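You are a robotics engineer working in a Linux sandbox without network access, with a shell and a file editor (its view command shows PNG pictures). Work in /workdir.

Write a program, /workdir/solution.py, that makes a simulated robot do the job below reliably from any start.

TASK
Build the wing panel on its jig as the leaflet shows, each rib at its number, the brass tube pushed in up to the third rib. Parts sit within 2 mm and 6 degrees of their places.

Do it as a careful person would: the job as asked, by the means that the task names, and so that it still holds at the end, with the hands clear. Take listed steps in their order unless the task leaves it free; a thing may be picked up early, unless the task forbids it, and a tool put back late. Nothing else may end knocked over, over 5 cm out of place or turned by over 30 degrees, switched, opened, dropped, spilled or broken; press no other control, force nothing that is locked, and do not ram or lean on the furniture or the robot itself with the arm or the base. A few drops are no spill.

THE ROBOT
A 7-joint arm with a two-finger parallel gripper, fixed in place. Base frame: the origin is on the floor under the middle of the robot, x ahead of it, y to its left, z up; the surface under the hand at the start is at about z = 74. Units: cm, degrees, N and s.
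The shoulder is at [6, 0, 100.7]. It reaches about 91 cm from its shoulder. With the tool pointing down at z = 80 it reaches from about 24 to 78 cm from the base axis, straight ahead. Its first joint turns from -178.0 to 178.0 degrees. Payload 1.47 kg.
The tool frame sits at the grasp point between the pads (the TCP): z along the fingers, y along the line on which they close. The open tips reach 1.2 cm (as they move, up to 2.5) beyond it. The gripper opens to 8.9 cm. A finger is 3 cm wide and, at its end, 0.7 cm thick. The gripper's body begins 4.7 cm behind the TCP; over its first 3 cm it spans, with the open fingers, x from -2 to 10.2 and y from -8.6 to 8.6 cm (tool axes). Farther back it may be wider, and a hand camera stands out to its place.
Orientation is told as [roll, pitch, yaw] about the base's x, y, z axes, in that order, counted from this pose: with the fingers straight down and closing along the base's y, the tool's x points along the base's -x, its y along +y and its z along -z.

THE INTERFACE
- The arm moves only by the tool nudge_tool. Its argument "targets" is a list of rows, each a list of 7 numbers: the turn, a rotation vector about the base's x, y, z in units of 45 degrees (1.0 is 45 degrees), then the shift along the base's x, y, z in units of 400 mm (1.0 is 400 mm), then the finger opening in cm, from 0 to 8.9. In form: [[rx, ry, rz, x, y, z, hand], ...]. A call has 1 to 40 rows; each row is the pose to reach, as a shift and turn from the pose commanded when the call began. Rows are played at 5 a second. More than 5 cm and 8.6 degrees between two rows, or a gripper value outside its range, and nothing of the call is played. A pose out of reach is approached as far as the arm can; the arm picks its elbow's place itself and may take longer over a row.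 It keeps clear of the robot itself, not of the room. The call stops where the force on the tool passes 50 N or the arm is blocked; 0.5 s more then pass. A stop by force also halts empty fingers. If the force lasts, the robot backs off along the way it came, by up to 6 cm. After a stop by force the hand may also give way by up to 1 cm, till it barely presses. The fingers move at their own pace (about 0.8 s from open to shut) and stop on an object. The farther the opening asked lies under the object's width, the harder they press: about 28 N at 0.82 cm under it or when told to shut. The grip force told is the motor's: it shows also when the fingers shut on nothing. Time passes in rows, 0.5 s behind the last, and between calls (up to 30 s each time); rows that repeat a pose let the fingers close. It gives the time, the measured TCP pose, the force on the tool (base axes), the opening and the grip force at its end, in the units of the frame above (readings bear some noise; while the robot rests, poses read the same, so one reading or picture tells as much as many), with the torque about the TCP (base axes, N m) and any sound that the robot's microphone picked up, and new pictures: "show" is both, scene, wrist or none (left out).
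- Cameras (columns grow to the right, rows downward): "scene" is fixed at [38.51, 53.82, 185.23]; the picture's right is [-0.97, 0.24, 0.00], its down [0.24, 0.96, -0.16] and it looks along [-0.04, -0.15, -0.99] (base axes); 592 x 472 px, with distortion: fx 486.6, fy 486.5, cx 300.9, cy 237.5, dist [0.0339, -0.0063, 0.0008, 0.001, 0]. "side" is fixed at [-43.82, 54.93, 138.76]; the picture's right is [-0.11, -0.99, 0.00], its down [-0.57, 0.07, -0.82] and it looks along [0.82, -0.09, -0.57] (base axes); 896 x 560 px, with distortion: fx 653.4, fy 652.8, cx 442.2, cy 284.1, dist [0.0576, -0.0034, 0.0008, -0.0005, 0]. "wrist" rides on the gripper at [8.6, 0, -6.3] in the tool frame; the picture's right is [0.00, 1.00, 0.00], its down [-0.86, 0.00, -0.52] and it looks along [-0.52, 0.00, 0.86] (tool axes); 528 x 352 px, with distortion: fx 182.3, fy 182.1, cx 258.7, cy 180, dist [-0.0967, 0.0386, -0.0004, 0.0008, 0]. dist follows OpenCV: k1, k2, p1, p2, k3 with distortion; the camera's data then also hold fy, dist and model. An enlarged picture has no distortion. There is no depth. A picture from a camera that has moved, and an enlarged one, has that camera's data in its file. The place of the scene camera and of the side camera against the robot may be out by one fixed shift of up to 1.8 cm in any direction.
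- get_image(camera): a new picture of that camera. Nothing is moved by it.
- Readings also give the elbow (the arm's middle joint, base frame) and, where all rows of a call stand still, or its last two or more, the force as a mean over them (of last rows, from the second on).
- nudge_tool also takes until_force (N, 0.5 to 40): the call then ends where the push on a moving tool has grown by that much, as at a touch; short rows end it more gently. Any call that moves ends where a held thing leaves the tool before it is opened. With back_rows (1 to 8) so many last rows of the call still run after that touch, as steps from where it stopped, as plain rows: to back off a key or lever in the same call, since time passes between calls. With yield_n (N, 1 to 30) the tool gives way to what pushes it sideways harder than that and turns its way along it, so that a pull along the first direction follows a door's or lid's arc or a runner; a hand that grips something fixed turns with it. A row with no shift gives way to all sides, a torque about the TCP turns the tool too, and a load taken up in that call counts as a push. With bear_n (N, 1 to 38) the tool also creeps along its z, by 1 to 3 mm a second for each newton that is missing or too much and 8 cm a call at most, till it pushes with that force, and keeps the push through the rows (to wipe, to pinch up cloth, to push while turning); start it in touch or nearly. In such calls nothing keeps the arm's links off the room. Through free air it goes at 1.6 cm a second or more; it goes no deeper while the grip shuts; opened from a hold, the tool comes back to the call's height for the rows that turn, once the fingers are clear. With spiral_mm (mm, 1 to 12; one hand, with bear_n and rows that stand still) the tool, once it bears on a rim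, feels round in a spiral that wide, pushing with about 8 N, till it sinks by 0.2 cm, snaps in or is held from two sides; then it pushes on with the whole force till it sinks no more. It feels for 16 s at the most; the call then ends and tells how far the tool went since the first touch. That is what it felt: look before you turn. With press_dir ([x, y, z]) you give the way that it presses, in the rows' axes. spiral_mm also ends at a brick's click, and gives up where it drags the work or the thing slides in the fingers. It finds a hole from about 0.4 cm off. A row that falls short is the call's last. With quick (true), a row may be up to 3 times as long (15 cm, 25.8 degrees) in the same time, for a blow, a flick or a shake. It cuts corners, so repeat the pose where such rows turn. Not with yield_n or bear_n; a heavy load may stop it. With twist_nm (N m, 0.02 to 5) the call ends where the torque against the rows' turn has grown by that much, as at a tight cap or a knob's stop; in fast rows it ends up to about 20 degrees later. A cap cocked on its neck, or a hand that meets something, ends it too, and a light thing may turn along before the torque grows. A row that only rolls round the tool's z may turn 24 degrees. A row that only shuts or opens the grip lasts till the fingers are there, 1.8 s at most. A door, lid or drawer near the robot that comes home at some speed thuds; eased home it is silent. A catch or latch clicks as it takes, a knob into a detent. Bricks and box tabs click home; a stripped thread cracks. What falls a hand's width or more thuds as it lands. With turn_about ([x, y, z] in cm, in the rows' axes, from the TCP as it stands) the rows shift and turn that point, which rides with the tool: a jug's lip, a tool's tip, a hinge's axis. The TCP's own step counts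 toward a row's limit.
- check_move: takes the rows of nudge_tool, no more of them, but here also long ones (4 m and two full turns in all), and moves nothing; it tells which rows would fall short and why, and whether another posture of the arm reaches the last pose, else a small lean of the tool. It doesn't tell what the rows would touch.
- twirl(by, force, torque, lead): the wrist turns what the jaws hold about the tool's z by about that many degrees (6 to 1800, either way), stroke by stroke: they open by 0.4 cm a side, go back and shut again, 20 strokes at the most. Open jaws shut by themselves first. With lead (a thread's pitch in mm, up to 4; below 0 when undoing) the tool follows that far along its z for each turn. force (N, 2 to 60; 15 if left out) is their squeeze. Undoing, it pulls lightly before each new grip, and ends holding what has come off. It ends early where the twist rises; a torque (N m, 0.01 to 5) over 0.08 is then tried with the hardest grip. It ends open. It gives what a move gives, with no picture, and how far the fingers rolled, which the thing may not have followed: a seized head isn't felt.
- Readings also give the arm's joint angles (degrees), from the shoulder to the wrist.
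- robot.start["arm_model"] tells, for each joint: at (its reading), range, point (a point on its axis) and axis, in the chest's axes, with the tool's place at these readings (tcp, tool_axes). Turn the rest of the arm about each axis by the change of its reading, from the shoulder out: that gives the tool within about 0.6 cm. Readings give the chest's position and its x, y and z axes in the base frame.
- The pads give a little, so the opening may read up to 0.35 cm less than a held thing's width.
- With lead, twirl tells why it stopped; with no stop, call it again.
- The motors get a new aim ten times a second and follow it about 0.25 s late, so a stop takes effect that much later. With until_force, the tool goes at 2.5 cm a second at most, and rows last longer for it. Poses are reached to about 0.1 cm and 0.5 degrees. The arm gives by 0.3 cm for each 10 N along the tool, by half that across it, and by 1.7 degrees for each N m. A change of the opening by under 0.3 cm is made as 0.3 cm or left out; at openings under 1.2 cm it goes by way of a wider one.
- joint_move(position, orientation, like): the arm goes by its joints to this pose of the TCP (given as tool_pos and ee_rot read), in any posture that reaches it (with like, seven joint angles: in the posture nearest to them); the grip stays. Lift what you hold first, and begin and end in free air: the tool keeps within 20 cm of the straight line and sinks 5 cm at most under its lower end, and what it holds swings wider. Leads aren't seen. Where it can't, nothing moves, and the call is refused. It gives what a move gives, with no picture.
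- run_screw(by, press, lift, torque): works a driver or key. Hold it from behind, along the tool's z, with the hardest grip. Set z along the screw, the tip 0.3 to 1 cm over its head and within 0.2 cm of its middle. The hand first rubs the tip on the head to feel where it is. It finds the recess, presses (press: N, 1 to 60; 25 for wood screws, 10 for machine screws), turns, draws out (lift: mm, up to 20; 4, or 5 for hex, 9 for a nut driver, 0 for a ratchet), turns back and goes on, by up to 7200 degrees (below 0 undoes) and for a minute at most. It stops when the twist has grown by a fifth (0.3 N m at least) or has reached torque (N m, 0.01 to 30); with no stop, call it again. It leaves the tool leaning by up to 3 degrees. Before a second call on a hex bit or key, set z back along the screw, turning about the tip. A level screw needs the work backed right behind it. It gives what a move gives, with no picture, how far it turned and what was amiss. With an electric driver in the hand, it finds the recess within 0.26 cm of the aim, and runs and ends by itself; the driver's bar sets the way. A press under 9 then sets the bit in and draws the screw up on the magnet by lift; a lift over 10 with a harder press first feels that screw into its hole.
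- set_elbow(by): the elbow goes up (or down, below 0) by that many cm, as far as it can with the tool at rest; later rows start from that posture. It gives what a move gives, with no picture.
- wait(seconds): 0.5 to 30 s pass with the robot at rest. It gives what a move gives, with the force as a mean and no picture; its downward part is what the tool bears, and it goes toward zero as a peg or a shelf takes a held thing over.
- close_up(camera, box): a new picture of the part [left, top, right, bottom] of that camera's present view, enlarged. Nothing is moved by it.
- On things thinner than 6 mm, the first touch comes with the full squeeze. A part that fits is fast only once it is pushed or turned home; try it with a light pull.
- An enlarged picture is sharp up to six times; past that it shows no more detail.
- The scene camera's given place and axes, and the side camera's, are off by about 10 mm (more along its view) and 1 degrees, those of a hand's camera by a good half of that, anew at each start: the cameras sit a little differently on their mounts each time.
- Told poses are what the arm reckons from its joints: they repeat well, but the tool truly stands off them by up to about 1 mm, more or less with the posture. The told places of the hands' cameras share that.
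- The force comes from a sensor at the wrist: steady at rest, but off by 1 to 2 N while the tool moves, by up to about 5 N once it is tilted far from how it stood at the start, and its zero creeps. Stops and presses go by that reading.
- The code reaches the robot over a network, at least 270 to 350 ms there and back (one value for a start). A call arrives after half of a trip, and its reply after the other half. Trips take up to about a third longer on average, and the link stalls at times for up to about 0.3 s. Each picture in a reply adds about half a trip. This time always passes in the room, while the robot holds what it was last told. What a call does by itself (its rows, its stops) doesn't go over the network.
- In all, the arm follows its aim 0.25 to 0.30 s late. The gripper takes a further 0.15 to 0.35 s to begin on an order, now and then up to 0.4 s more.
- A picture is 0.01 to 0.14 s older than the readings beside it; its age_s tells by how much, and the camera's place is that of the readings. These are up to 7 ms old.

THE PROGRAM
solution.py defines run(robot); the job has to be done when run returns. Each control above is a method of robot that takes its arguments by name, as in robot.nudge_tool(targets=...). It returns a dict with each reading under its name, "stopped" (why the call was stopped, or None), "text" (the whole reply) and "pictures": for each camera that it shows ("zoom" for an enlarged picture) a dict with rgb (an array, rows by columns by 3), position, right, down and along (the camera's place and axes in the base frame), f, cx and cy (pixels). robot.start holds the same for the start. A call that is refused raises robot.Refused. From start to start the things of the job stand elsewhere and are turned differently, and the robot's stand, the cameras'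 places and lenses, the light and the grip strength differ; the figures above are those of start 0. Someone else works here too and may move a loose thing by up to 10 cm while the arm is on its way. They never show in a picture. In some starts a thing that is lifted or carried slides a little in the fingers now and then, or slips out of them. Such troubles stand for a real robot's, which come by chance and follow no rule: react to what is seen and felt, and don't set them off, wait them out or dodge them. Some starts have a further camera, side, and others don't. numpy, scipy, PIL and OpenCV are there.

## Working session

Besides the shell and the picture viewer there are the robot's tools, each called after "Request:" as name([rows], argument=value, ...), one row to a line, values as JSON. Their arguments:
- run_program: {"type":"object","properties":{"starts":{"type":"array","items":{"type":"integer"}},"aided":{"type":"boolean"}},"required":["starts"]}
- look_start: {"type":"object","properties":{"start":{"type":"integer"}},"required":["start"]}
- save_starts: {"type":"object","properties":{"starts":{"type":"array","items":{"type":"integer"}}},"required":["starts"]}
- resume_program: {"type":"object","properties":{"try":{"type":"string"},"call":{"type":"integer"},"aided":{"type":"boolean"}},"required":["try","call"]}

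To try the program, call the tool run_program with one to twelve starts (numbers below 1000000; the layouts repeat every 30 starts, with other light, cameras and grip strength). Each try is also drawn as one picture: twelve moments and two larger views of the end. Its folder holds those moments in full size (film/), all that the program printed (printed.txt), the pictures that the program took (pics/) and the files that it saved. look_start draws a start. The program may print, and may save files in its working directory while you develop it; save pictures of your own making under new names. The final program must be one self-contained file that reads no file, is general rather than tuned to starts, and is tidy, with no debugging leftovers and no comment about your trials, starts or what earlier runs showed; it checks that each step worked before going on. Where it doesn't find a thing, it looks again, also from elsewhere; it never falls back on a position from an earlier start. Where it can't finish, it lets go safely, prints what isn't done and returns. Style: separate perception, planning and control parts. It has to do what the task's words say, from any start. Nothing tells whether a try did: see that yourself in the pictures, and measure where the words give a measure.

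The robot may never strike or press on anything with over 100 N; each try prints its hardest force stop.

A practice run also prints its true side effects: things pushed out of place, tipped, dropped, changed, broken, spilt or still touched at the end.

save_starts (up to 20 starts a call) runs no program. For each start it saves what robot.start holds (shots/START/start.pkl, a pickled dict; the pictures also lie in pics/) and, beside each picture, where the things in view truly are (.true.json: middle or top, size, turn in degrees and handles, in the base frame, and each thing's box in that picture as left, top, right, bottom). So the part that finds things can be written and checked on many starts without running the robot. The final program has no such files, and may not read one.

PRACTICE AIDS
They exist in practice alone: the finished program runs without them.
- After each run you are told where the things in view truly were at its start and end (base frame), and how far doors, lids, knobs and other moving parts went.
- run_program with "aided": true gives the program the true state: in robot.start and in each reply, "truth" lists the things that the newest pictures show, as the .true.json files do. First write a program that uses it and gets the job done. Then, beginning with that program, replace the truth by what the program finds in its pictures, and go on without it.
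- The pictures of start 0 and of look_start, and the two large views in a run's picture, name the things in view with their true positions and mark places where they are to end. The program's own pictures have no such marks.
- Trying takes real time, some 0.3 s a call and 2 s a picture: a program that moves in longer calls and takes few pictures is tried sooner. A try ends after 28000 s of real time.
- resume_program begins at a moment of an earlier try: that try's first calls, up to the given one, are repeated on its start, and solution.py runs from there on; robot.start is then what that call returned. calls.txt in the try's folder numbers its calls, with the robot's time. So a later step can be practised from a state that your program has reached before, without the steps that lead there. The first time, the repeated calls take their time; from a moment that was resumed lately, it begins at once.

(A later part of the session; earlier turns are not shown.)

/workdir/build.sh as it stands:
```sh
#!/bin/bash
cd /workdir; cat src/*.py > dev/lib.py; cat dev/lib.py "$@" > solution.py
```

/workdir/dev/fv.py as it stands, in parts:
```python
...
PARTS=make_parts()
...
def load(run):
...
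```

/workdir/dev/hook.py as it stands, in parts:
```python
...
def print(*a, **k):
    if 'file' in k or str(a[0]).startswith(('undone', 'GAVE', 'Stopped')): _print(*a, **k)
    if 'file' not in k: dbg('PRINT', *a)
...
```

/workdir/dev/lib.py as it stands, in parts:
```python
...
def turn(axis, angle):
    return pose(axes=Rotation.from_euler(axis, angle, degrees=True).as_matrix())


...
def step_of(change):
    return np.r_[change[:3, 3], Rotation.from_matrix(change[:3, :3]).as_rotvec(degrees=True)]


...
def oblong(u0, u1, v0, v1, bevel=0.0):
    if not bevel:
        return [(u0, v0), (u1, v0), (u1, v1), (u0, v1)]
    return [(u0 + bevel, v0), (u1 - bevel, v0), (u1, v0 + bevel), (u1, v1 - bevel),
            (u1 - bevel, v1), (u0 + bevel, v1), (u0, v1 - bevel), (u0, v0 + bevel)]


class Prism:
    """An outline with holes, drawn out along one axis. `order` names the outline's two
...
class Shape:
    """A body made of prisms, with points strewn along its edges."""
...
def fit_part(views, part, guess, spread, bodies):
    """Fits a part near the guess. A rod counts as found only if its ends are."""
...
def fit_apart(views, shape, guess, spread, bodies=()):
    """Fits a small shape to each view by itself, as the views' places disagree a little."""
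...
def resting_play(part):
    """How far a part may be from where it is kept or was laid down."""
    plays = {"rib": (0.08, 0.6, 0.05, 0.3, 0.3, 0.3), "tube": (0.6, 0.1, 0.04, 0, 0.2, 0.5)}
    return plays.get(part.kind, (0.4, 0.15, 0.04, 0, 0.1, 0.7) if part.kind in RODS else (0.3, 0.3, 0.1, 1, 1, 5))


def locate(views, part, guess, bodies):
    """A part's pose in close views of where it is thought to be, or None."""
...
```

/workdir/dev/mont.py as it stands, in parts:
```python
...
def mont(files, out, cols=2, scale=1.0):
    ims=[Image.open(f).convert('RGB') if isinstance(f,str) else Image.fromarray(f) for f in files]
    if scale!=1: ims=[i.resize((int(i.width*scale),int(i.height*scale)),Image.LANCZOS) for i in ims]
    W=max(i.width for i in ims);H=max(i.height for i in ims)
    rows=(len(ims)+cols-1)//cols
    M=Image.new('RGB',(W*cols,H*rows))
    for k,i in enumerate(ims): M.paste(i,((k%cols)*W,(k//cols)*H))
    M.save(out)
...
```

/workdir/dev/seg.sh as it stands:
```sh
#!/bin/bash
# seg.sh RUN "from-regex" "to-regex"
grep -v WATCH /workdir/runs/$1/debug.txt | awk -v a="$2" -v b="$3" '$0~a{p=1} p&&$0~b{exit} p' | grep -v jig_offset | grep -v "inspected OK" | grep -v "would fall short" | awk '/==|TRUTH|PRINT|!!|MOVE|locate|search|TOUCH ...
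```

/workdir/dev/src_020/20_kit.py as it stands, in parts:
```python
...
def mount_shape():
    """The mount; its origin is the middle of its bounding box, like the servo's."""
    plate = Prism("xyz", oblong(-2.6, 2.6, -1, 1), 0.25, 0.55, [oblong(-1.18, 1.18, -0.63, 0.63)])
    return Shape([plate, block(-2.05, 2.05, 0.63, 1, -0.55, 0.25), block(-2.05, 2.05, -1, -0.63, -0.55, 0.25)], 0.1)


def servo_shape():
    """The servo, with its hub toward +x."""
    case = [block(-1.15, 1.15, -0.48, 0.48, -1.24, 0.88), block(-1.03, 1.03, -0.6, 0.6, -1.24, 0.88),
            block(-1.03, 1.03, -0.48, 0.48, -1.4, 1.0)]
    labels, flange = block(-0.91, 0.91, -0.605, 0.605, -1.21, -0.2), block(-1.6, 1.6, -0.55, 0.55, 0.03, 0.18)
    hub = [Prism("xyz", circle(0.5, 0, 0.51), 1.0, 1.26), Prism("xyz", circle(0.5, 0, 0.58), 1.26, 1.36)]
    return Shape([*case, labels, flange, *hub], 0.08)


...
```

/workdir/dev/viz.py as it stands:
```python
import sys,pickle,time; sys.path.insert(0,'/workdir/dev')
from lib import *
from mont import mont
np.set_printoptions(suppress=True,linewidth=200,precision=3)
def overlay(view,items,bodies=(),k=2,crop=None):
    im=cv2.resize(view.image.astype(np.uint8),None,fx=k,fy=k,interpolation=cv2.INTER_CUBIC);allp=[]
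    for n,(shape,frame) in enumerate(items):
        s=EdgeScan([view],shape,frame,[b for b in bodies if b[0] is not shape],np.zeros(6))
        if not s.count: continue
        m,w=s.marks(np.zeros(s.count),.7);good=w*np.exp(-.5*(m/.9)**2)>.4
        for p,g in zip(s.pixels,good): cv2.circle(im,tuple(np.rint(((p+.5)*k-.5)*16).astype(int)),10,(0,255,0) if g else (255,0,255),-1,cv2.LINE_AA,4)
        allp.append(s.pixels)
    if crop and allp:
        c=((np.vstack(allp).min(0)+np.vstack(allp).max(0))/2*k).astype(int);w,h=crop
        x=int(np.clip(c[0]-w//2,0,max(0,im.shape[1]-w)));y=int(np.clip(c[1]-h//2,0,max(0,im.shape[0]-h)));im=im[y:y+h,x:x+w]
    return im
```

```bash
cd /workdir && cat src/30_track.py; cat dev/fv.py | head -50
```

```text
# ======================================================================================
# Perception: pictures and outline fitting
# ======================================================================================

class View:
    """A picture, its lens, and its camera's pose in some frame."""

    def __init__(self, picture):
        self.image = np.asarray(picture["rgb"], np.float32)
        self.focal = np.array([picture["f"], picture.get("fy", picture["f"])])
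        self.centre = np.array([picture["cx"], picture["cy"]]) - 0.5      # counted from the first pixel's middle
        self.distortion = picture.get("dist")
        self.size = np.array(self.image.shape[1::-1])
        axes = Rotation.from_matrix(np.c_[picture["right"], picture["down"], picture["along"]]).as_matrix()
        self.told = pose(picture["position"], axes)     # in the base frame, as the robot tells it
        self.camera = self.told
        self.tool = None                                # the tool's pose, for the hand's camera
        self.screens = []                               # the gripper's bodies, seen from the camera

    def pixels(self, local):
        """Pixels of points given in the camera's frame."""
        flat = local[..., :2] / np.maximum(local[..., 2:], 0.1)
        if self.distortion is not None:
            k1, k2, p1, p2, k3 = self.distortion
            x, y = np.moveaxis(np.clip(flat, -4, 4), -1, 0)
            r2 = x * x + y * y
            gain = 1 + r2 * (k1 + r2 * (k2 + r2 * k3))
            flat = np.stack([x * gain + 2 * p1 * x * y + p2 * (r2 + 2 * x * x),
                             y * gain + p1 * (r2 + 2 * y * y) + 2 * p2 * x * y], axis=-1)
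        return flat * self.focal + self.centre

    def project(self, points):
        return self.pixels(carry(inverse(self.camera), points))

    def within(self, points, border=3):
        local = carry(inverse(self.camera), points)
        pixels = self.pixels(local)
        return (local[..., 2] > 1) & ((pixels > border) & (pixels < self.size - 1 - border)).all(axis=-1)

    def sees(self, points, bodies=()):
        """Which points are in the picture and hidden neither by the gripper nor by the bodies."""
        seen = self.within(points)
        eye = self.camera[:3, 3]
        lifted = points + 0.03 * unit(eye - points)
        for shape, frame in [*bodies, *((shape, self.camera @ frame) for shape, frame in self.screens)]:
            back = inverse(frame)
            seen[seen] = ~shape.hides(carry(back, lifted[seen]), carry(back, eye))
        return seen

    def colours(self, pixels):
        grid = np.asarray(pixels, np.float32)
        return cv2.remap(self.image, grid[..., 0], grid[..., 1], cv2.INTER_LINEAR, borderMode=cv2.BORDER_REPLICATE)


class EdgeScan:
    """Colour steps found across a shape's visible edges, in one or more views. A small motion
    has seven numbers here: three shifts, three turns, and the pixels by which the contour seems
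    grown, as it does against a darker or brighter ground."""
    STEP = 0.5          # pixels between samples
    FAINT = 2.5         # colour change per pixel that counts as half an edge

    def __init__(self, views, shape, frame, bodies, spread):
        self.views = views
        picked = [self._pick(view, shape, frame, bodies) for view in views]
        self.chosen, along, outward = zip(*picked)
        self.points = [shape.points[chosen] for chosen in self.chosen]
        self.pixels, along = self._project(frame), np.vstack(along)
        self.normals, self.count = along[:, ::-1] * (1, -1), len(along)
        slopes = [self.offsets(frame @ motion(step)) * 100 for step in np.eye(6) / 100]
        self.slopes = np.c_[np.transpose(slopes), np.sign((np.vstack(outward) * self.normals).sum(axis=1))]
        if self.count:
            wanted = 2.5 * np.percentile(np.linalg.norm(self.slopes[:, :6] * spread, axis=1), 97) + 4
            self._scan(along, int(min(wanted, 90) / self.STEP))

    @staticmethod
    def _pick(view, shape, frame, bodies):
        """Visible edge points about three pixels apart, the edges' directions in the picture,
        and for points on the contour the way out of it."""
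        contour, crease = shape.outline(carry(inverse(frame), view.camera[:3, 3]))
        chosen = np.flatnonzero(contour | crease)
        chosen = chosen[view.within(carry(frame, shape.points[chosen]))]
        points, pixels = shape.points[chosen], view.project(carry(frame, shape.points[chosen]))
        along = view.project(carry(frame, points + shape.strides[chosen] / 10)) - pixels
        outward = view.project(carry(frame, points + (shape.left + shape.right)[chosen] / 100)) - pixels
        keep = np.diff(np.floor(np.cumsum(np.minimum(np.linalg.norm(along, axis=1) * 10 / 3, 1))), prepend=0) > 0
        keep[keep] = view.sees(carry(frame, points[keep]), [*bodies, (shape, frame)])
        return chosen[keep], unit(along[keep]), (outward * contour[chosen, None])[keep]

    def _project(self, frame):
        return np.vstack([view.project(carry(frame, points)) for view, points in zip(self.views, self.points)])

    def _scan(self, along, half):
        self.across = np.arange(-half, half + 1) * self.STEP
        line = self.pixels[:, None] + self.across[:, None] * self.normals[:, None]
        cuts = np.cumsum([len(points) for points in self.points])[:-1]
        colours = np.mean([np.vstack([view.colours(part) for view, part in zip(self.views, np.split(line + k * along[:, None], cuts))
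                                      if len(part)]) for k in (-2, -1, 0, 1, 2)], axis=0)
        change = ndimage.gaussian_filter1d(colours, 0.8 / self.STEP, axis=1, order=1, mode="nearest") / self.STEP
        self.contrast = np.sqrt((change ** 2).mean(axis=2))
        around = ndimage.maximum_filter1d(self.contrast, 7, axis=1)
        self.peaks = (self.contrast / (around + 1e-6)) ** 4 * around ** 2 / (around ** 2 + self.FAINT ** 2)
        self.peaks[:, [0, -1]] = 0

    def offsets(self, frame):
        """How far the edge points move, across the edges, when the shape takes that pose."""
        return ((self._project(frame) - self.pixels) * self.normals).sum(axis=1)

    def emphasis(self, spread):
        """Weights that give a say to the few edges which alone show some way of moving."""
        rows = self.slopes * spread
        leverage = (rows @ np.linalg.inv(rows.T @ rows + 9 * np.eye(7)) * rows).sum(axis=1)
        weights = 1 + np.minimum(leverage * self.count / 7, 8)
        return weights / weights.sum()

    def support(self, offsets, blurs):
        """For rows of offsets, how near each edge point comes to a colour step."""
        levels = np.rint(np.log2(np.clip(blurs, 0.5, 16))).astype(int)
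        peaks = np.zeros_like(self.peaks)
        for level in np.unique(levels):
            peaks[levels == level] = 2 ** (max(level, 0) / 2) * ndimage.gaussian_filter1d(
                self.peaks[levels == level], 2.0 ** level / self.STEP, axis=1, mode="constant")
        peaks[:, [0, -1]] = 0
        columns = np.clip((offsets - self.across[0]) / self.STEP + 0.5, 0, len(self.across) - 1).astype(np.int32)
        return peaks[np.arange(self.count), columns]

    def marks(self, expected, width):
        """The colour step next to each expected offset, and a weight for it."""
        span = np.arange(-7, 8) + np.rint((expected[:, None] - self.across[0]) / self.STEP).astype(int)
        rows, span = np.arange(self.count)[:, None], np.clip(span, 1, len(self.across) - 2)
        before, at, after = (self.contrast[rows, span + k] for k in (-1, 0, 1))
        places = self.across[span] + self.STEP * np.clip((after - before) / (2 * (2 * at - before - after) + 1e-6), -0.5, 0.5)
        weights = self.peaks[rows, span] * (at >= np.maximum(before, after))
        best = (weights * np.exp(-0.5 * ((places - expected[:, None]) / width) ** 2)).argmax(axis=1)
        return places[rows[:, 0], best], weights[rows[:, 0], best]


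@dataclass
class Fit:
    pose: np.ndarray
    match: float = 0.0          # the share of the visible edges that the pictures bear out
    count: int = 0              # the number of visible edge points


def search_motions(scan, spread, weights, chains):
    """Motions of about the given spread, in units of it, that lay the edges on colour steps."""
    dice = np.random.default_rng(0)
    rows = (scan.slopes * spread).astype(np.float32)
    stiffness = (rows.T * weights) @ rows
    best = np.zeros((chains, 7))
    sweeps = np.geomspace(max(1.0, np.sqrt(np.trace(stiffness))), 0.3, 7)
    for stage, sweep in enumerate(sweeps):
        jump = np.linalg.cholesky(np.linalg.inv(np.eye(7) / 1.5 + stiffness / sweep ** 2)).T
        trials = best[:, None] + dice.normal(size=(chains, 250, 7)) @ jump * (spread > 0)
        trials[:, 0] = best
        support = scan.support(trials.astype(np.float32) @ rows.T, 0.25 * np.linalg.norm(rows @ jump.T, axis=1))
        scores = support @ weights - 0.003 * (trials ** 2).sum(axis=2)
        best = trials[np.arange(chains), scores.argmax(axis=1)]
    return best


def polish_motion(scan, spread, weights, start, before):
    """The nearest best motion, in units of the spread, and its match."""
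    rows, step = scan.slopes * spread, start
    for width in (1.2, 0.9, 0.7, 0.7):
        marks, strength = scan.marks(rows @ step, width)
        trust = weights * scan.count * strength / (1 + ((rows @ step - marks) / (0.7 * width)) ** 2) ** 2
        step = np.linalg.solve((rows.T * trust) @ rows + 3 * np.eye(7), (rows.T * trust) @ marks - 3 * before)
    return step, weights @ (strength * np.exp(-0.5 * ((rows @ step - marks) / 0.9) ** 2))


def fit_shape(views, shape, guess, spread, bodies=(), chains=8):
    """Fits a shape's edges to the views. `spread` is how far off the guess may be: three
    shifts and three turns in the shape's own axes, zero for what is known."""
    spread, fit = np.r_[spread, 0.5], Fit(guess)
    for share, tries in ((1.0, chains), (0.25, 2), (0.0, 0)) if views else ():
        scan = EdgeScan(views, shape, fit.pose, bodies, share * spread[:6])
        if scan.count < 3:
            return Fit(guess)
        weights = scan.emphasis(spread)
        before = np.divide(np.r_[step_of(inverse(guess) @ fit.pose), 0], spread, out=np.zeros(7), where=spread > 0)
        starts = [np.zeros(7), *(share * search_motions(scan, share * spread, weights, tries) if tries else ())]
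        step, match = max((polish_motion(scan, spread, weights, start, before) for start in starts),
                          key=lambda pair: pair[1] - 0.003 * ((before + pair[0]) ** 2).sum())
        fit = Fit(fit.pose @ motion((step * spread)[:6]), match, scan.count)
    return fit


def fit_widening(views, shape, guess, spread, bodies):
    """Fits near the guess, and farther from it if that leaves many edges unexplained."""
    near = fit_shape(views, shape, guess, spread, bodies)
    far = fit_shape(views, shape, guess, 3 * np.array(spread), bodies, chains=30) if near.match < 0.7 else near
    return far if far.match > near.match + 0.04 else near


def fit_ends(views, shape, frame, bodies):
    """Slides a rod along itself until its end faces lie where the views show them."""
    ends = shape.detail(np.abs(shape.points[:, 0]) > shape.most[0] - 0.01)
    fit = fit_shape(views, ends, frame, (0.5, 0.02, 0.02, 0, 0, 0), bodies, chains=30)
    return Fit(frame @ shift(x=(inverse(frame) @ fit.pose)[0, 3]), fit.match, fit.count)


def fit_part(views, part, guess, spread, bodies):
    """Fits a part near the guess. A rod counts as found only if its ends are."""
    if part.kind not in LONG:
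        return fit_widening(views, part.shape, guess, spread, bodies)
    fit = fit_widening(views, part.shape, guess, np.r_[0, spread[1:]], bodies)
    ends = fit_ends(views, part.shape, fit.pose, bodies)
    return Fit(ends.pose, min(fit.match, ends.match + 0.15), fit.count) if ends.count else fit


def hole_offset(view, rib, tube, frame):
    """Where a rib's hole lies against the tip of the tube, which is held at that pose just before it;
    None if the view doesn't show both."""
    spread = (0, 0.12, 0.12, 0, 0, 0)
    tip = fit_shape([view], tube.shape.detail(tube.shape.points[:, 0] > tube.shape.most[0] - 0.4), frame, spread)
    rim = rib.shape.detail(np.linalg.norm(rib.shape.points[:, 1:] - TUBE_HOLE, axis=1) < 0.4)
    hole = fit_shape([view], rim, rib.seat, spread, [(tube.shape, tip.pose)])
    if min(tip.match, hole.match) < 0.3:
        return None
    return carry(hole.pose, (0, *TUBE_HOLE)) - carry(tip.pose, (tube.shape.most[0], 0, 0))


def crossing(views, points, shares):
    """The point that agrees best with one line of sight from each view."""
    rays = [unit(point - view.camera[:3, 3]) for point, view in zip(points, views)]
    weights = [share * (np.eye(3) - 0.95 * np.outer(ray, ray)) for share, ray in zip(shares, rays)]
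    return np.linalg.solve(sum(weights), sum(weight @ point for weight, point in zip(weights, points)))


def fit_apart(views, shape, guess, spread, bodies=()):
    """Fits a small shape to each view by itself, as the views' places disagree a little."""
    fits = [fit_shape([view], shape, guess, spread, bodies) for view in views]
    shares = np.array([fit.match * fit.count for fit in fits]) + 1e-6
    axes = Rotation.from_matrix([fit.pose[:3, :3] for fit in fits]).mean(shares).as_matrix()
    count = sum(fit.count for fit in fits)
    return Fit(pose(crossing(views, [fit.pose[:3, 3] for fit in fits], shares), axes), shares.sum() / max(count, 1), count)


# usage: fv.py RUN fit# [fit# ...]   -> v/m.png
import sys; sys.path.insert(0,'/workdir/dev')
from viz import *
import lib,os
PARTS=make_parts()
def shp(n):
    if hasattr(lib,n): return getattr(lib,n)
    return next(p.shape for p in PARTS if p.name==n)
def load(run):
    import glob
    d=glob.glob(f'/workdir/runs/{run}*')[0]
    F=pickle.load(open(d+'/fits.pkl','rb'))
    def V(x):
        v=View.__new__(View); v.__dict__.update(x); p=f"{d}/views/{x['vid']}"; v.image=(cv2.imread(p+'.png') if os.path.exists(p+'.png') else np.load(p+'.npy')).astype(np.float32)
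        v.screens=[(shp(s),f) for s,f in x['screens']]; return v
    def get(k):
        f=dict(F[k]); f['views']=[V(x) for x in f['views']]; f['bodies']=[(shp(s),x) for s,x in f['bodies'] if s!='?']
        if 'shape' in f: f['name']=f['shape']; f['shape']=shp(f['shape'])
        return f
    return get
if __name__=='__main__':
    import os
    get=load(sys.argv[1]); ims=[]; k=float(os.environ.get('K',1.5)); crop=eval(os.environ.get('CROP','None'))
    for n in sys.argv[2:]:
        f=get(int(n))
        for v in f['views']:
            if 'shape' in f and not os.environ.get('RAW'): ims.append(overlay(v,[(f['shape'],f['pose'])],f['bodies'],k,crop))
            else: ims.append(cv2.resize(v.image.astype(np.uint8),None,fx=k,fy=k,interpolation=cv2.INTER_CUBIC))
    mont(ims,'/workdir/v/m.png',int(os.environ.get('COLS',2)))
```

```bash
cd /workdir && cat dev/plan_test.py | head -40; W=190 dev/seg.sh 023_start60 "== servo mount step 1 " "zzz" | grep -v "^.*TRUTH \(sighted\|gripped\)" | head -70
```

```text
import sys; sys.path.insert(0,'/workdir/dev'); sys.path.insert(0,'/workdir')
from viz import *
import tr
def setup(s):
    T=tr.things(s); c,yaw,z=tr.board(T); B=shift(*c,z+1.5)@turn('z',yaw); parts=make_parts()
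    st=pickle.load(open(f'/workdir/shots/{s}/start.pkl','rb')); pl=Planner(st['arm_model'],parts)
    pl.shoulder=carry(inverse(B),np.array(st['chest position'])+st['arm_model']['point'][1])
    for p,x in zip(parts[1:9],(30.7,-30.7,-41.1,41.1,-25.5,35.9,-35.9,25.5)): p.pose=shift(x,2,.6)
    for k,y,z in ((0,-12.2,1.5),(13,-15.3,1.5),(11,-5.9,1.45),(12,-9.1,1.45)): parts[k].pose=shift(0,y,z)
    parts[14].pose=shift(*CRADLE)
    for k,n in ((9,'servo mount'),(10,'aileron servo')):
        t=[t for t in T if t['name']==n]
        if not t: parts[k].pose=shift(30,-10,1.4 if k==10 else .55); continue
        t=t[0]
        parts[k].pose=shift(*carry(inverse(B),t['centre']))@turn('z',t['yaw']-yaw)@turn('x' if t['tilt']>80 else 'y',t['tilt'])
    return parts,pl
if __name__=='__main__':
  for s in sys.argv[1:]:
    parts,pl=setup(s); print('start',s,pl.shoulder.round(),[step_of(p.pose).round(1) for p in parts[9:11]]); out=[]
    for p in parts:
        for k in range(6):
            t=time.time(); m=next(pl.moves(p),None)
            if m is None: print('  NONE',p.name); break
            tool=m.grasp.tool(m.part.pose)
            if m.action!="seat" or p.kind in SMALL: print("  ",m.part.name,m.action,step_of(m.target).round(1) if m.action!="seat" else "",m.grasp.grip[:3,3].round(1),round(split_heading(tool)[0]),split_heading(tool)[1].round(),round(m.opening,1),round(time.time()-t,1))
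            else: out.append(f"{m.grasp.cost:.1f}/{m.opening:.1f}")
            m.part.pose=m.target
            if m.action=="seat": break
        p.pose=p.seat; p.done=True
    print('   ',*out)
[970] == servo mount step 1 clock 1910.1 joints [15. 49. 32. 64. -14. 84. 43.]
[997] == servo mount step 2 clock 1952.8 joints [43. 11. -4. 147. -12. -25. 7.]
[998] MOVE servo mount lay to [33. -10. 0.6 0. 0. 0.] from [17.3 -11.7 0.6 -0.1 0.2 18.] grip [3.2 0. 2.5] hd -162 tilt [-0. -0. 0.] op 2.6
[1010] FORCED drop servo mount row 4 at [27.8 -10.6 7.3 -0. 0. 6.]
[1012] PRINT servo mount: it slipped out of the fingers
[1012] == servo mount step 3 clock 1987.8 joints [-49. 41. 73. 114. -46. 61. -90.]
[1018] fit#272 locate servo mount guess [33. -10. 0.6 -0.1 0.1 -0.2] -> [27.9 -7.5 0.8 0.4 3.2 -10.] t 12.6
[1018] TRUTH examined servo mount [-0.38 -0.03 -0.26] tilt 180 yaw 125.0 ft [75.5, 76.6] at [27.5 -7.5 0.6]
[1045] == servo mount step 4 clock 2057.8 joints [43. 11. -4. 147. -12. -23. 7.]
[1046] MOVE servo mount seat from [27.9 -7.5 0.8 0.4 3.2 -10.] grip [-0. -0. 2.5] hd 170 tilt [1. 3. 0.] op 3.3
[1060] TRUTH in hand servo mount [0.17 0.01 -0.05] tilt 180 yaw 135.0 ft [82.1, 83.2] at [0.1 5.4 7.2]
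[1064] move TOUCH at [0.01 5.41 6.93] togo [-0.01 -0.02 -1.91] f [0.1 0.5 0.1] w 2.02
[1069] move TOUCH at [-0.08 5.28 6.92] togo [0.08 0.02 -1.9] f [0.1 0.9 -0.2] w 2.02
[1074] move TOUCH at [0.05 5.38 7.79] togo [0.03 0.01 -2.77] f [-0. 0.4 0.7] w 2.02
[1079] move TOUCH at [-0.13 5.36 6.91] togo [0.05 0.03 -1.89] f [-0.1 0.5 0.] w 2.02
[1084] move TOUCH at [-0.17 5.57 7.81] togo [0.17 -0.1 -2.79] f [0.2 0.8 0.1] w 2.02
[1089] move TOUCH at [0.06 5.31 6.93] togo [0.02 -0. -1.91] f [0.4 0.8 0.2] w 2.02
[1094] move TOUCH at [-0.07 5.33 6.95] togo [-0.01 -0.02 -1.93] f [0.3 0.8 0.3] w 2.02
[1099] move TOUCH at [0.04 5.46 7.81] togo [0.05 0. -2.79] f [0.1 0.4 0.5] w 2.02
[1104] move TOUCH at [-0.11 5.49 7.79] togo [0.03 -0.03 -2.77] f [0.2 0.5 0.5] w 2.02
[1109] move TOUCH at [0. 5.29 6.92] togo [0. -0.06 -1.9] f [0.1 1.9 0.2] w 2.02
[1114] move TOUCH at [0.19 5.41 6.92] togo [-0.03 -0.02 -1.9] f [-0. 0.7 0.1] w 2.02
[1119] move TOUCH at [-0.11 5.43 7.99] togo [-0.05 -0.05 -2.97] f [0.4 0.5 0.5] w 2.02
[1124] move TOUCH at [0.05 5.31 7.13] togo [0.03 -0.08 -2.11] f [0.3 1.6 0.2] w 2.02
[1129] move TOUCH at [0.16 5.32 7.1] togo [-0. -0.02 -2.08] f [0.4 0.4 0.2] w 2.02
[1134] move TOUCH at [-0.03 5.51 7.97] togo [0.03 0.03 -2.95] f [0.3 0.7 0.4] w 2.02
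[1139] move TOUCH at [-0.01 5.28 7.08] togo [-0.07 -0.06 -2.06] f [0.4 1.6 0.5] w 2.02
[1144] move TOUCH at [0.09 5.46 7.95] togo [0.07 0. -2.93] f [0.3 0.4 0.2] w 2.02
[1149] move TOUCH at [-0.14 5.29 7.1] togo [-0.02 0.02 -2.08] f [0.4 0.4 0.] w 2.02
[1150] PRINT servo mount: it did not go in
[1156] move TOUCH at [33.03 -9.98 3.31] togo [-0.06 -0.02 -1.3] f [0.1 0.5 -0.2] w 2.02
[1157] == servo mount step 5 clock 2252.8 joints [-39. 39. 60. 120. -47. 49. -86.]
[1164] fit#295 locate servo mount guess [33.1 -10. 0.9 0. -0.6 0.3] -> [33.4 -10. 0.6 -0.1 -0.2 0.4] t 2.5
[1164] TRUTH examined servo mount [-0.11 0.01 0.] tilt 180 yaw 135.0 ft [75.5, 76.6] at [33.3 -9.9 0.6]
[1191] == servo mount step 6 clock 2312.3 joints [58. 12. -22. 147. -21. -25. 17.]
[1193] MOVE servo mount seat from [33.4 -10. 0.6 -0.1 -0.2 0.4] grip [0. 0. 2.5] hd 0 tilt [-0. -0. 0.] op 3.3
[1207] TRUTH in hand servo mount [-0.14 0.01 0.13] tilt 180 yaw 135.0 ft [82.3, 83.4] at [-0.1 5.4 7.5]
[1211] move TOUCH at [0.05 5.46 7.73] togo [0. -0.05 -2.67] f [0.2 0.1 0.5] w 2.02
[1216] move TOUCH at [-0.04 5.34 6.81] togo [0.09 -0.01 -1.75] f [0.1 0.2 -0.1] w 2.02
[1221] move TOUCH at [0.04 5.27 6.81] togo [0.01 -0.02 -1.75] f [-0.1 1.6 0.1] w 2.02
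[1226] move TOUCH at [-0.02 5.38 6.8] togo [-0.01 -0.05 -1.74] f [0.1 0. -0.4] w 2.02
[1231] move TOUCH at [0.09 5.39 7.71] togo [0.04 -0.06 -2.65] f [0.1 0.8 0.4] w 2.02
[1236] move TOUCH at [-0.1 5.31 6.81] togo [0.07 -0.06 -1.75] f [0.1 0.5 -0.1] w 2.02
[1239] move TOUCH at [0.16 5.3 6.8] togo [-0.02 -0.05 -1.74] f [-0. 1.3 0.3] w 2.02
[1244] move TOUCH at [-0.06 5.46 7.68] togo [0.04 -0.05 -2.62] f [-0. 0.3 0.1] w 2.02
[1249] move TOUCH at [0.11 5.47 7.71] togo [0.02 -0.06 -2.65] f [0.2 0.4 0.5] w 2.02
[1254] move TOUCH at [-0.01 5.27 6.81] togo [0.06 -0.09 -1.75] f [-0. 1.4 0.2] w 2.02
[1259] move TOUCH at [-0.15 5.39 6.79] togo [0.04 -0.06 -1.73] f [0.2 0.1 -0.1] w 2.02
[1262] move TOUCH at [0.18 5.36 6.81] togo [0.03 -0.03 -1.75] f [0.1 0. 0.] w 2.02
[1266] move TOUCH at [-0.04 5.55 7.74] togo [0.09 -0.06 -2.68] f [0.2 0.4 0.2] w 2.02
[1271] move TOUCH at [0.01 5.26 6.8] togo [-0.04 -0.09 -1.74] f [0.1 1.3 0.1] w 2.02
[1276] move TOUCH at [-0.13 5.31 6.83] togo [0.03 -0.06 -1.77] f [0.1 0.6 -0.2] w 2.02
[1281] move TOUCH at [0.14 5.27 6.81] togo [-0.01 -0.1 -1.75] f [0.4 1.2 0.3] w 2.02
[1286] move TOUCH at [-0.2 5.44 6.81] togo [0.09 -0.03 -1.75] f [0.4 0.1 0.] w 2.02
[1291] move TOUCH at [0.18 5.29 6.81] togo [0.03 -0.04 -1.75] f [0.1 0.4 -0.3] w 2.02
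[1292] PRINT servo mount: it did not go in
[1298] move TOUCH at [33.03 -9.98 3.04] togo [0. -0.02 -1.] f [0.1 0.1 -0.3] w 2.02
[1299] == servo mount step 7 clock 2513.0 joints [-16. 25. 34. 122. -21. 39. 77.]
[1307] fit#318 locate servo mount guess [33. -10. 0.5 0. 0.4 -0.2] -> [33. -10. 0.5 -0.2 0.1 -0.4] t 2.3
[1307] TRUTH examined servo mount [-0.13 0.02 0.04] tilt 180 yaw 135.0 ft [75.5, 76.6] at [32.8 -9.9 0.6]
[1334] == servo mount step 8 clock 2578.0 joints [58. 12. -22. 146. -22. -24. 18.]
[1337] MOVE servo mount seat from [33. -10. 0.5 -0.2 0.1 -0.4] grip [-0. -0. 2.7] hd 180 tilt [-0. 0. 0.] op 3.3
[1351] TRUTH in hand servo mount [-0.03 0.01 0.11] tilt 179 yaw 135.0 ft [82.3, 83.5] at [-0.1 5.4 7.5]
[1355] move TOUCH at [0.03 5.41 6.98] togo [0.01 -0.01 -1.72] f [0.3 0.4 -0.5] w 2.02
[1360] move TOUCH at [0.11 5.36 6.97] togo [0. 0.04 -1.71] f [0.2 0.5 0.1] w 2.02
[1365] move TOUCH at [0.04 5.29 6.99] togo [-0.01 0.03 -1.73] f [0.3 0.4 -0.1] w 2.02
[1370] move TOUCH at [0.03 5.56 7.85] togo [0.01 -0.07 -2.59] f [0.4 0.5 0.1] w 2.02
[1375] move TOUCH at [-0.08 5.4 6.98] togo [0.04 0. -1.72] f [0.1 0.4 0.] w 2.02
[1380] move TOUCH at [0.04 5.36 6.97] togo [0.08 -0.04 -1.71] f [-0. 0.6 -0.5] w 2.02
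[1385] move TOUCH at [0.04 5.54 7.85] togo [0.07 -0.06 -2.59] f [0.6 0.7 0.2] w 2.02
```

```bash
cd /workdir
K=0.8 COLS=3 python3 dev/fv.py 023_start60 272 295
```

```text
(no output)
```

View /workdir/v/m.png

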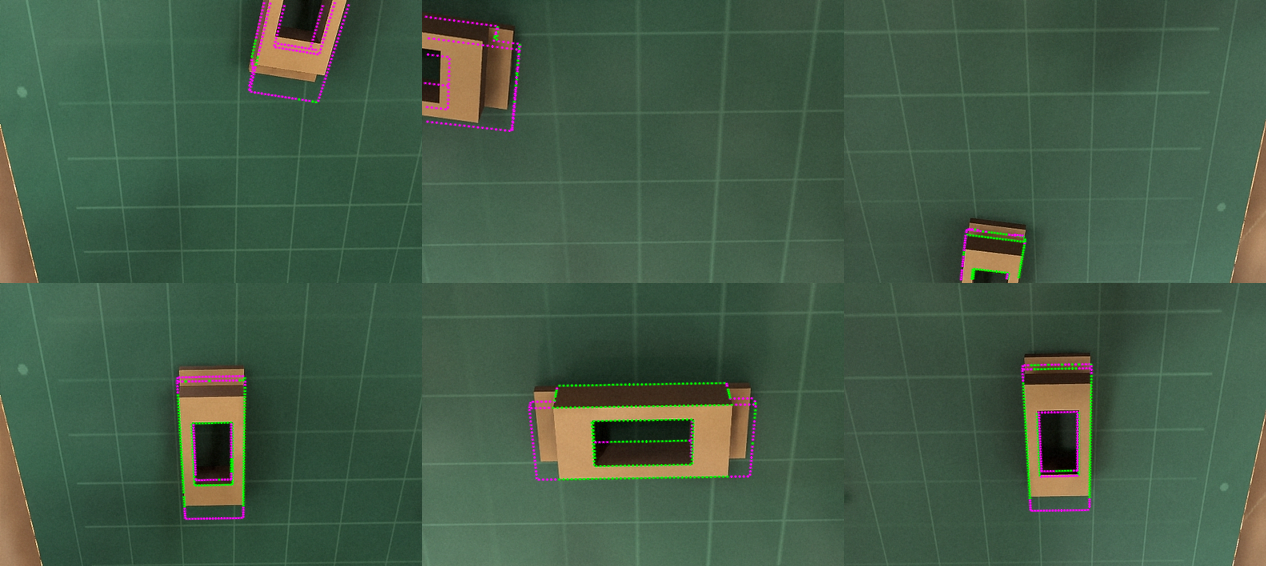

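```bash
cd /workdir && python3 - <<'E'
import re
p='src/20_kit.py'; s=open(p).read()
old=s[s.index('    plate = Prism("xyz", oblong(-2.6'):s.index('def servo_shape')]
new='''    window = [oblong(-1.18, 1.18, -0.63, 0.63)]
    return Shape([Prism("xyz", oblong(-2.6, 2.6, -1, 1), 0.25, 0.55, window),
                  Prism("xyz", oblong(-2.05, 2.05, -1, 1), -0.55, 0.25, window)], 0.1)


'''
open(p,'w').write(s.replace(old,new))
E
./build.sh; cat > dev/u7.py <<'E'
import sys; sys.path.insert(0,'/workdir/dev')
from fv import *
np.set_printoptions(precision=2,suppress=True)
ims=[]
get=load(sys.argv[1])
for k in sys.argv[2:]:
    f=get(int(k)); part=next(p for p in PARTS if p.name==f['part'])
    t=time.time(); p=locate(f['views'],part,f['guess'],f['bodies'])
    print(k,part.name,'old',step_of(f['pose']).round(1),'new',None if p is None else step_of(p).round(1),'t %.1f'%(time.time()-t))
    if p is not None:
        for flip in (0,180):
            g=fit_part(f['views'],part,p@turn('x',flip),resting_play(part),f['bodies']); print('   flip',flip,round(g.match,2),g.count, round(fit_apart(f['views'],part.shape,p@turn('x',flip),resting_play(part),f['bodies']).match,2))
        for v in f['views']: ims.append(overlay(v,[(part.shape,p)],f['bodies'],.8,None))
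mont(ims,'/workdir/v/m.png',3)
E
python3 dev/u7.py 023_start60 272 295 318 363; grep -h "locate servo mount" runs/023_start6[14]/debug.txt | head
```

```text
272 servo mount old [ 27.9  -7.5   0.8   0.4   3.2 -10. ] new [  27.7   -7.5    0.5 -178.8   16.     0.4] t 5.6
   flip 0 0.81 499 0.88
   flip 180 0.59 385 0.62
295 servo mount old [ 33.4 -10.    0.6  -0.1  -0.2   0.4] new [ 33.4 -10.    0.6  -0.1  -0.1   0.4] t 2.2
   flip 0 0.57 904 0.62
   flip 180 0.73 1022 0.85
318 servo mount old [ 33.  -10.    0.5  -0.2   0.1  -0.4] new [ 33.  -10.    0.5  -0.2   0.   -0.4] t 2.2
   flip 0 0.59 905 0.6
   flip 180 0.84 1022 0.86
363 servo mount old [  28.9   -5.7    0.6 -179.8    7.     0.5] new [  28.9   -5.7    0.5 -179.8    7.     0.3] t 5.4
   flip 0 0.78 572 0.9
   flip 180 0.58 513 0.71
[46]   fit#12 locate servo mount guess [16.5 -7.2  0.5  4.  -1.2  6.2] -> [16.2 -7.   0.6  3.  -0.2  0.1] t 2.7
[53]   fit#13 locate servo mount guess [42.9 -4.8  0.8  6.9 -6.  11. ] -> [43.  -5.2  0.5 -0.2  0.2 -4. ] t 2.8
[2013]   fit#490 locate servo mount guess [0.  5.4 3.6 0.  0.  0. ] -> [ 0.1  5.3  3.6 -0.2 -0.  -0.4] t 1.1
[2044]   fit#495 locate servo mount guess [0.  5.4 3.6 0.  0.  0. ] -> [ 0.1  5.3  3.5 -0.2  0.  -0.1] t 1.1
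```

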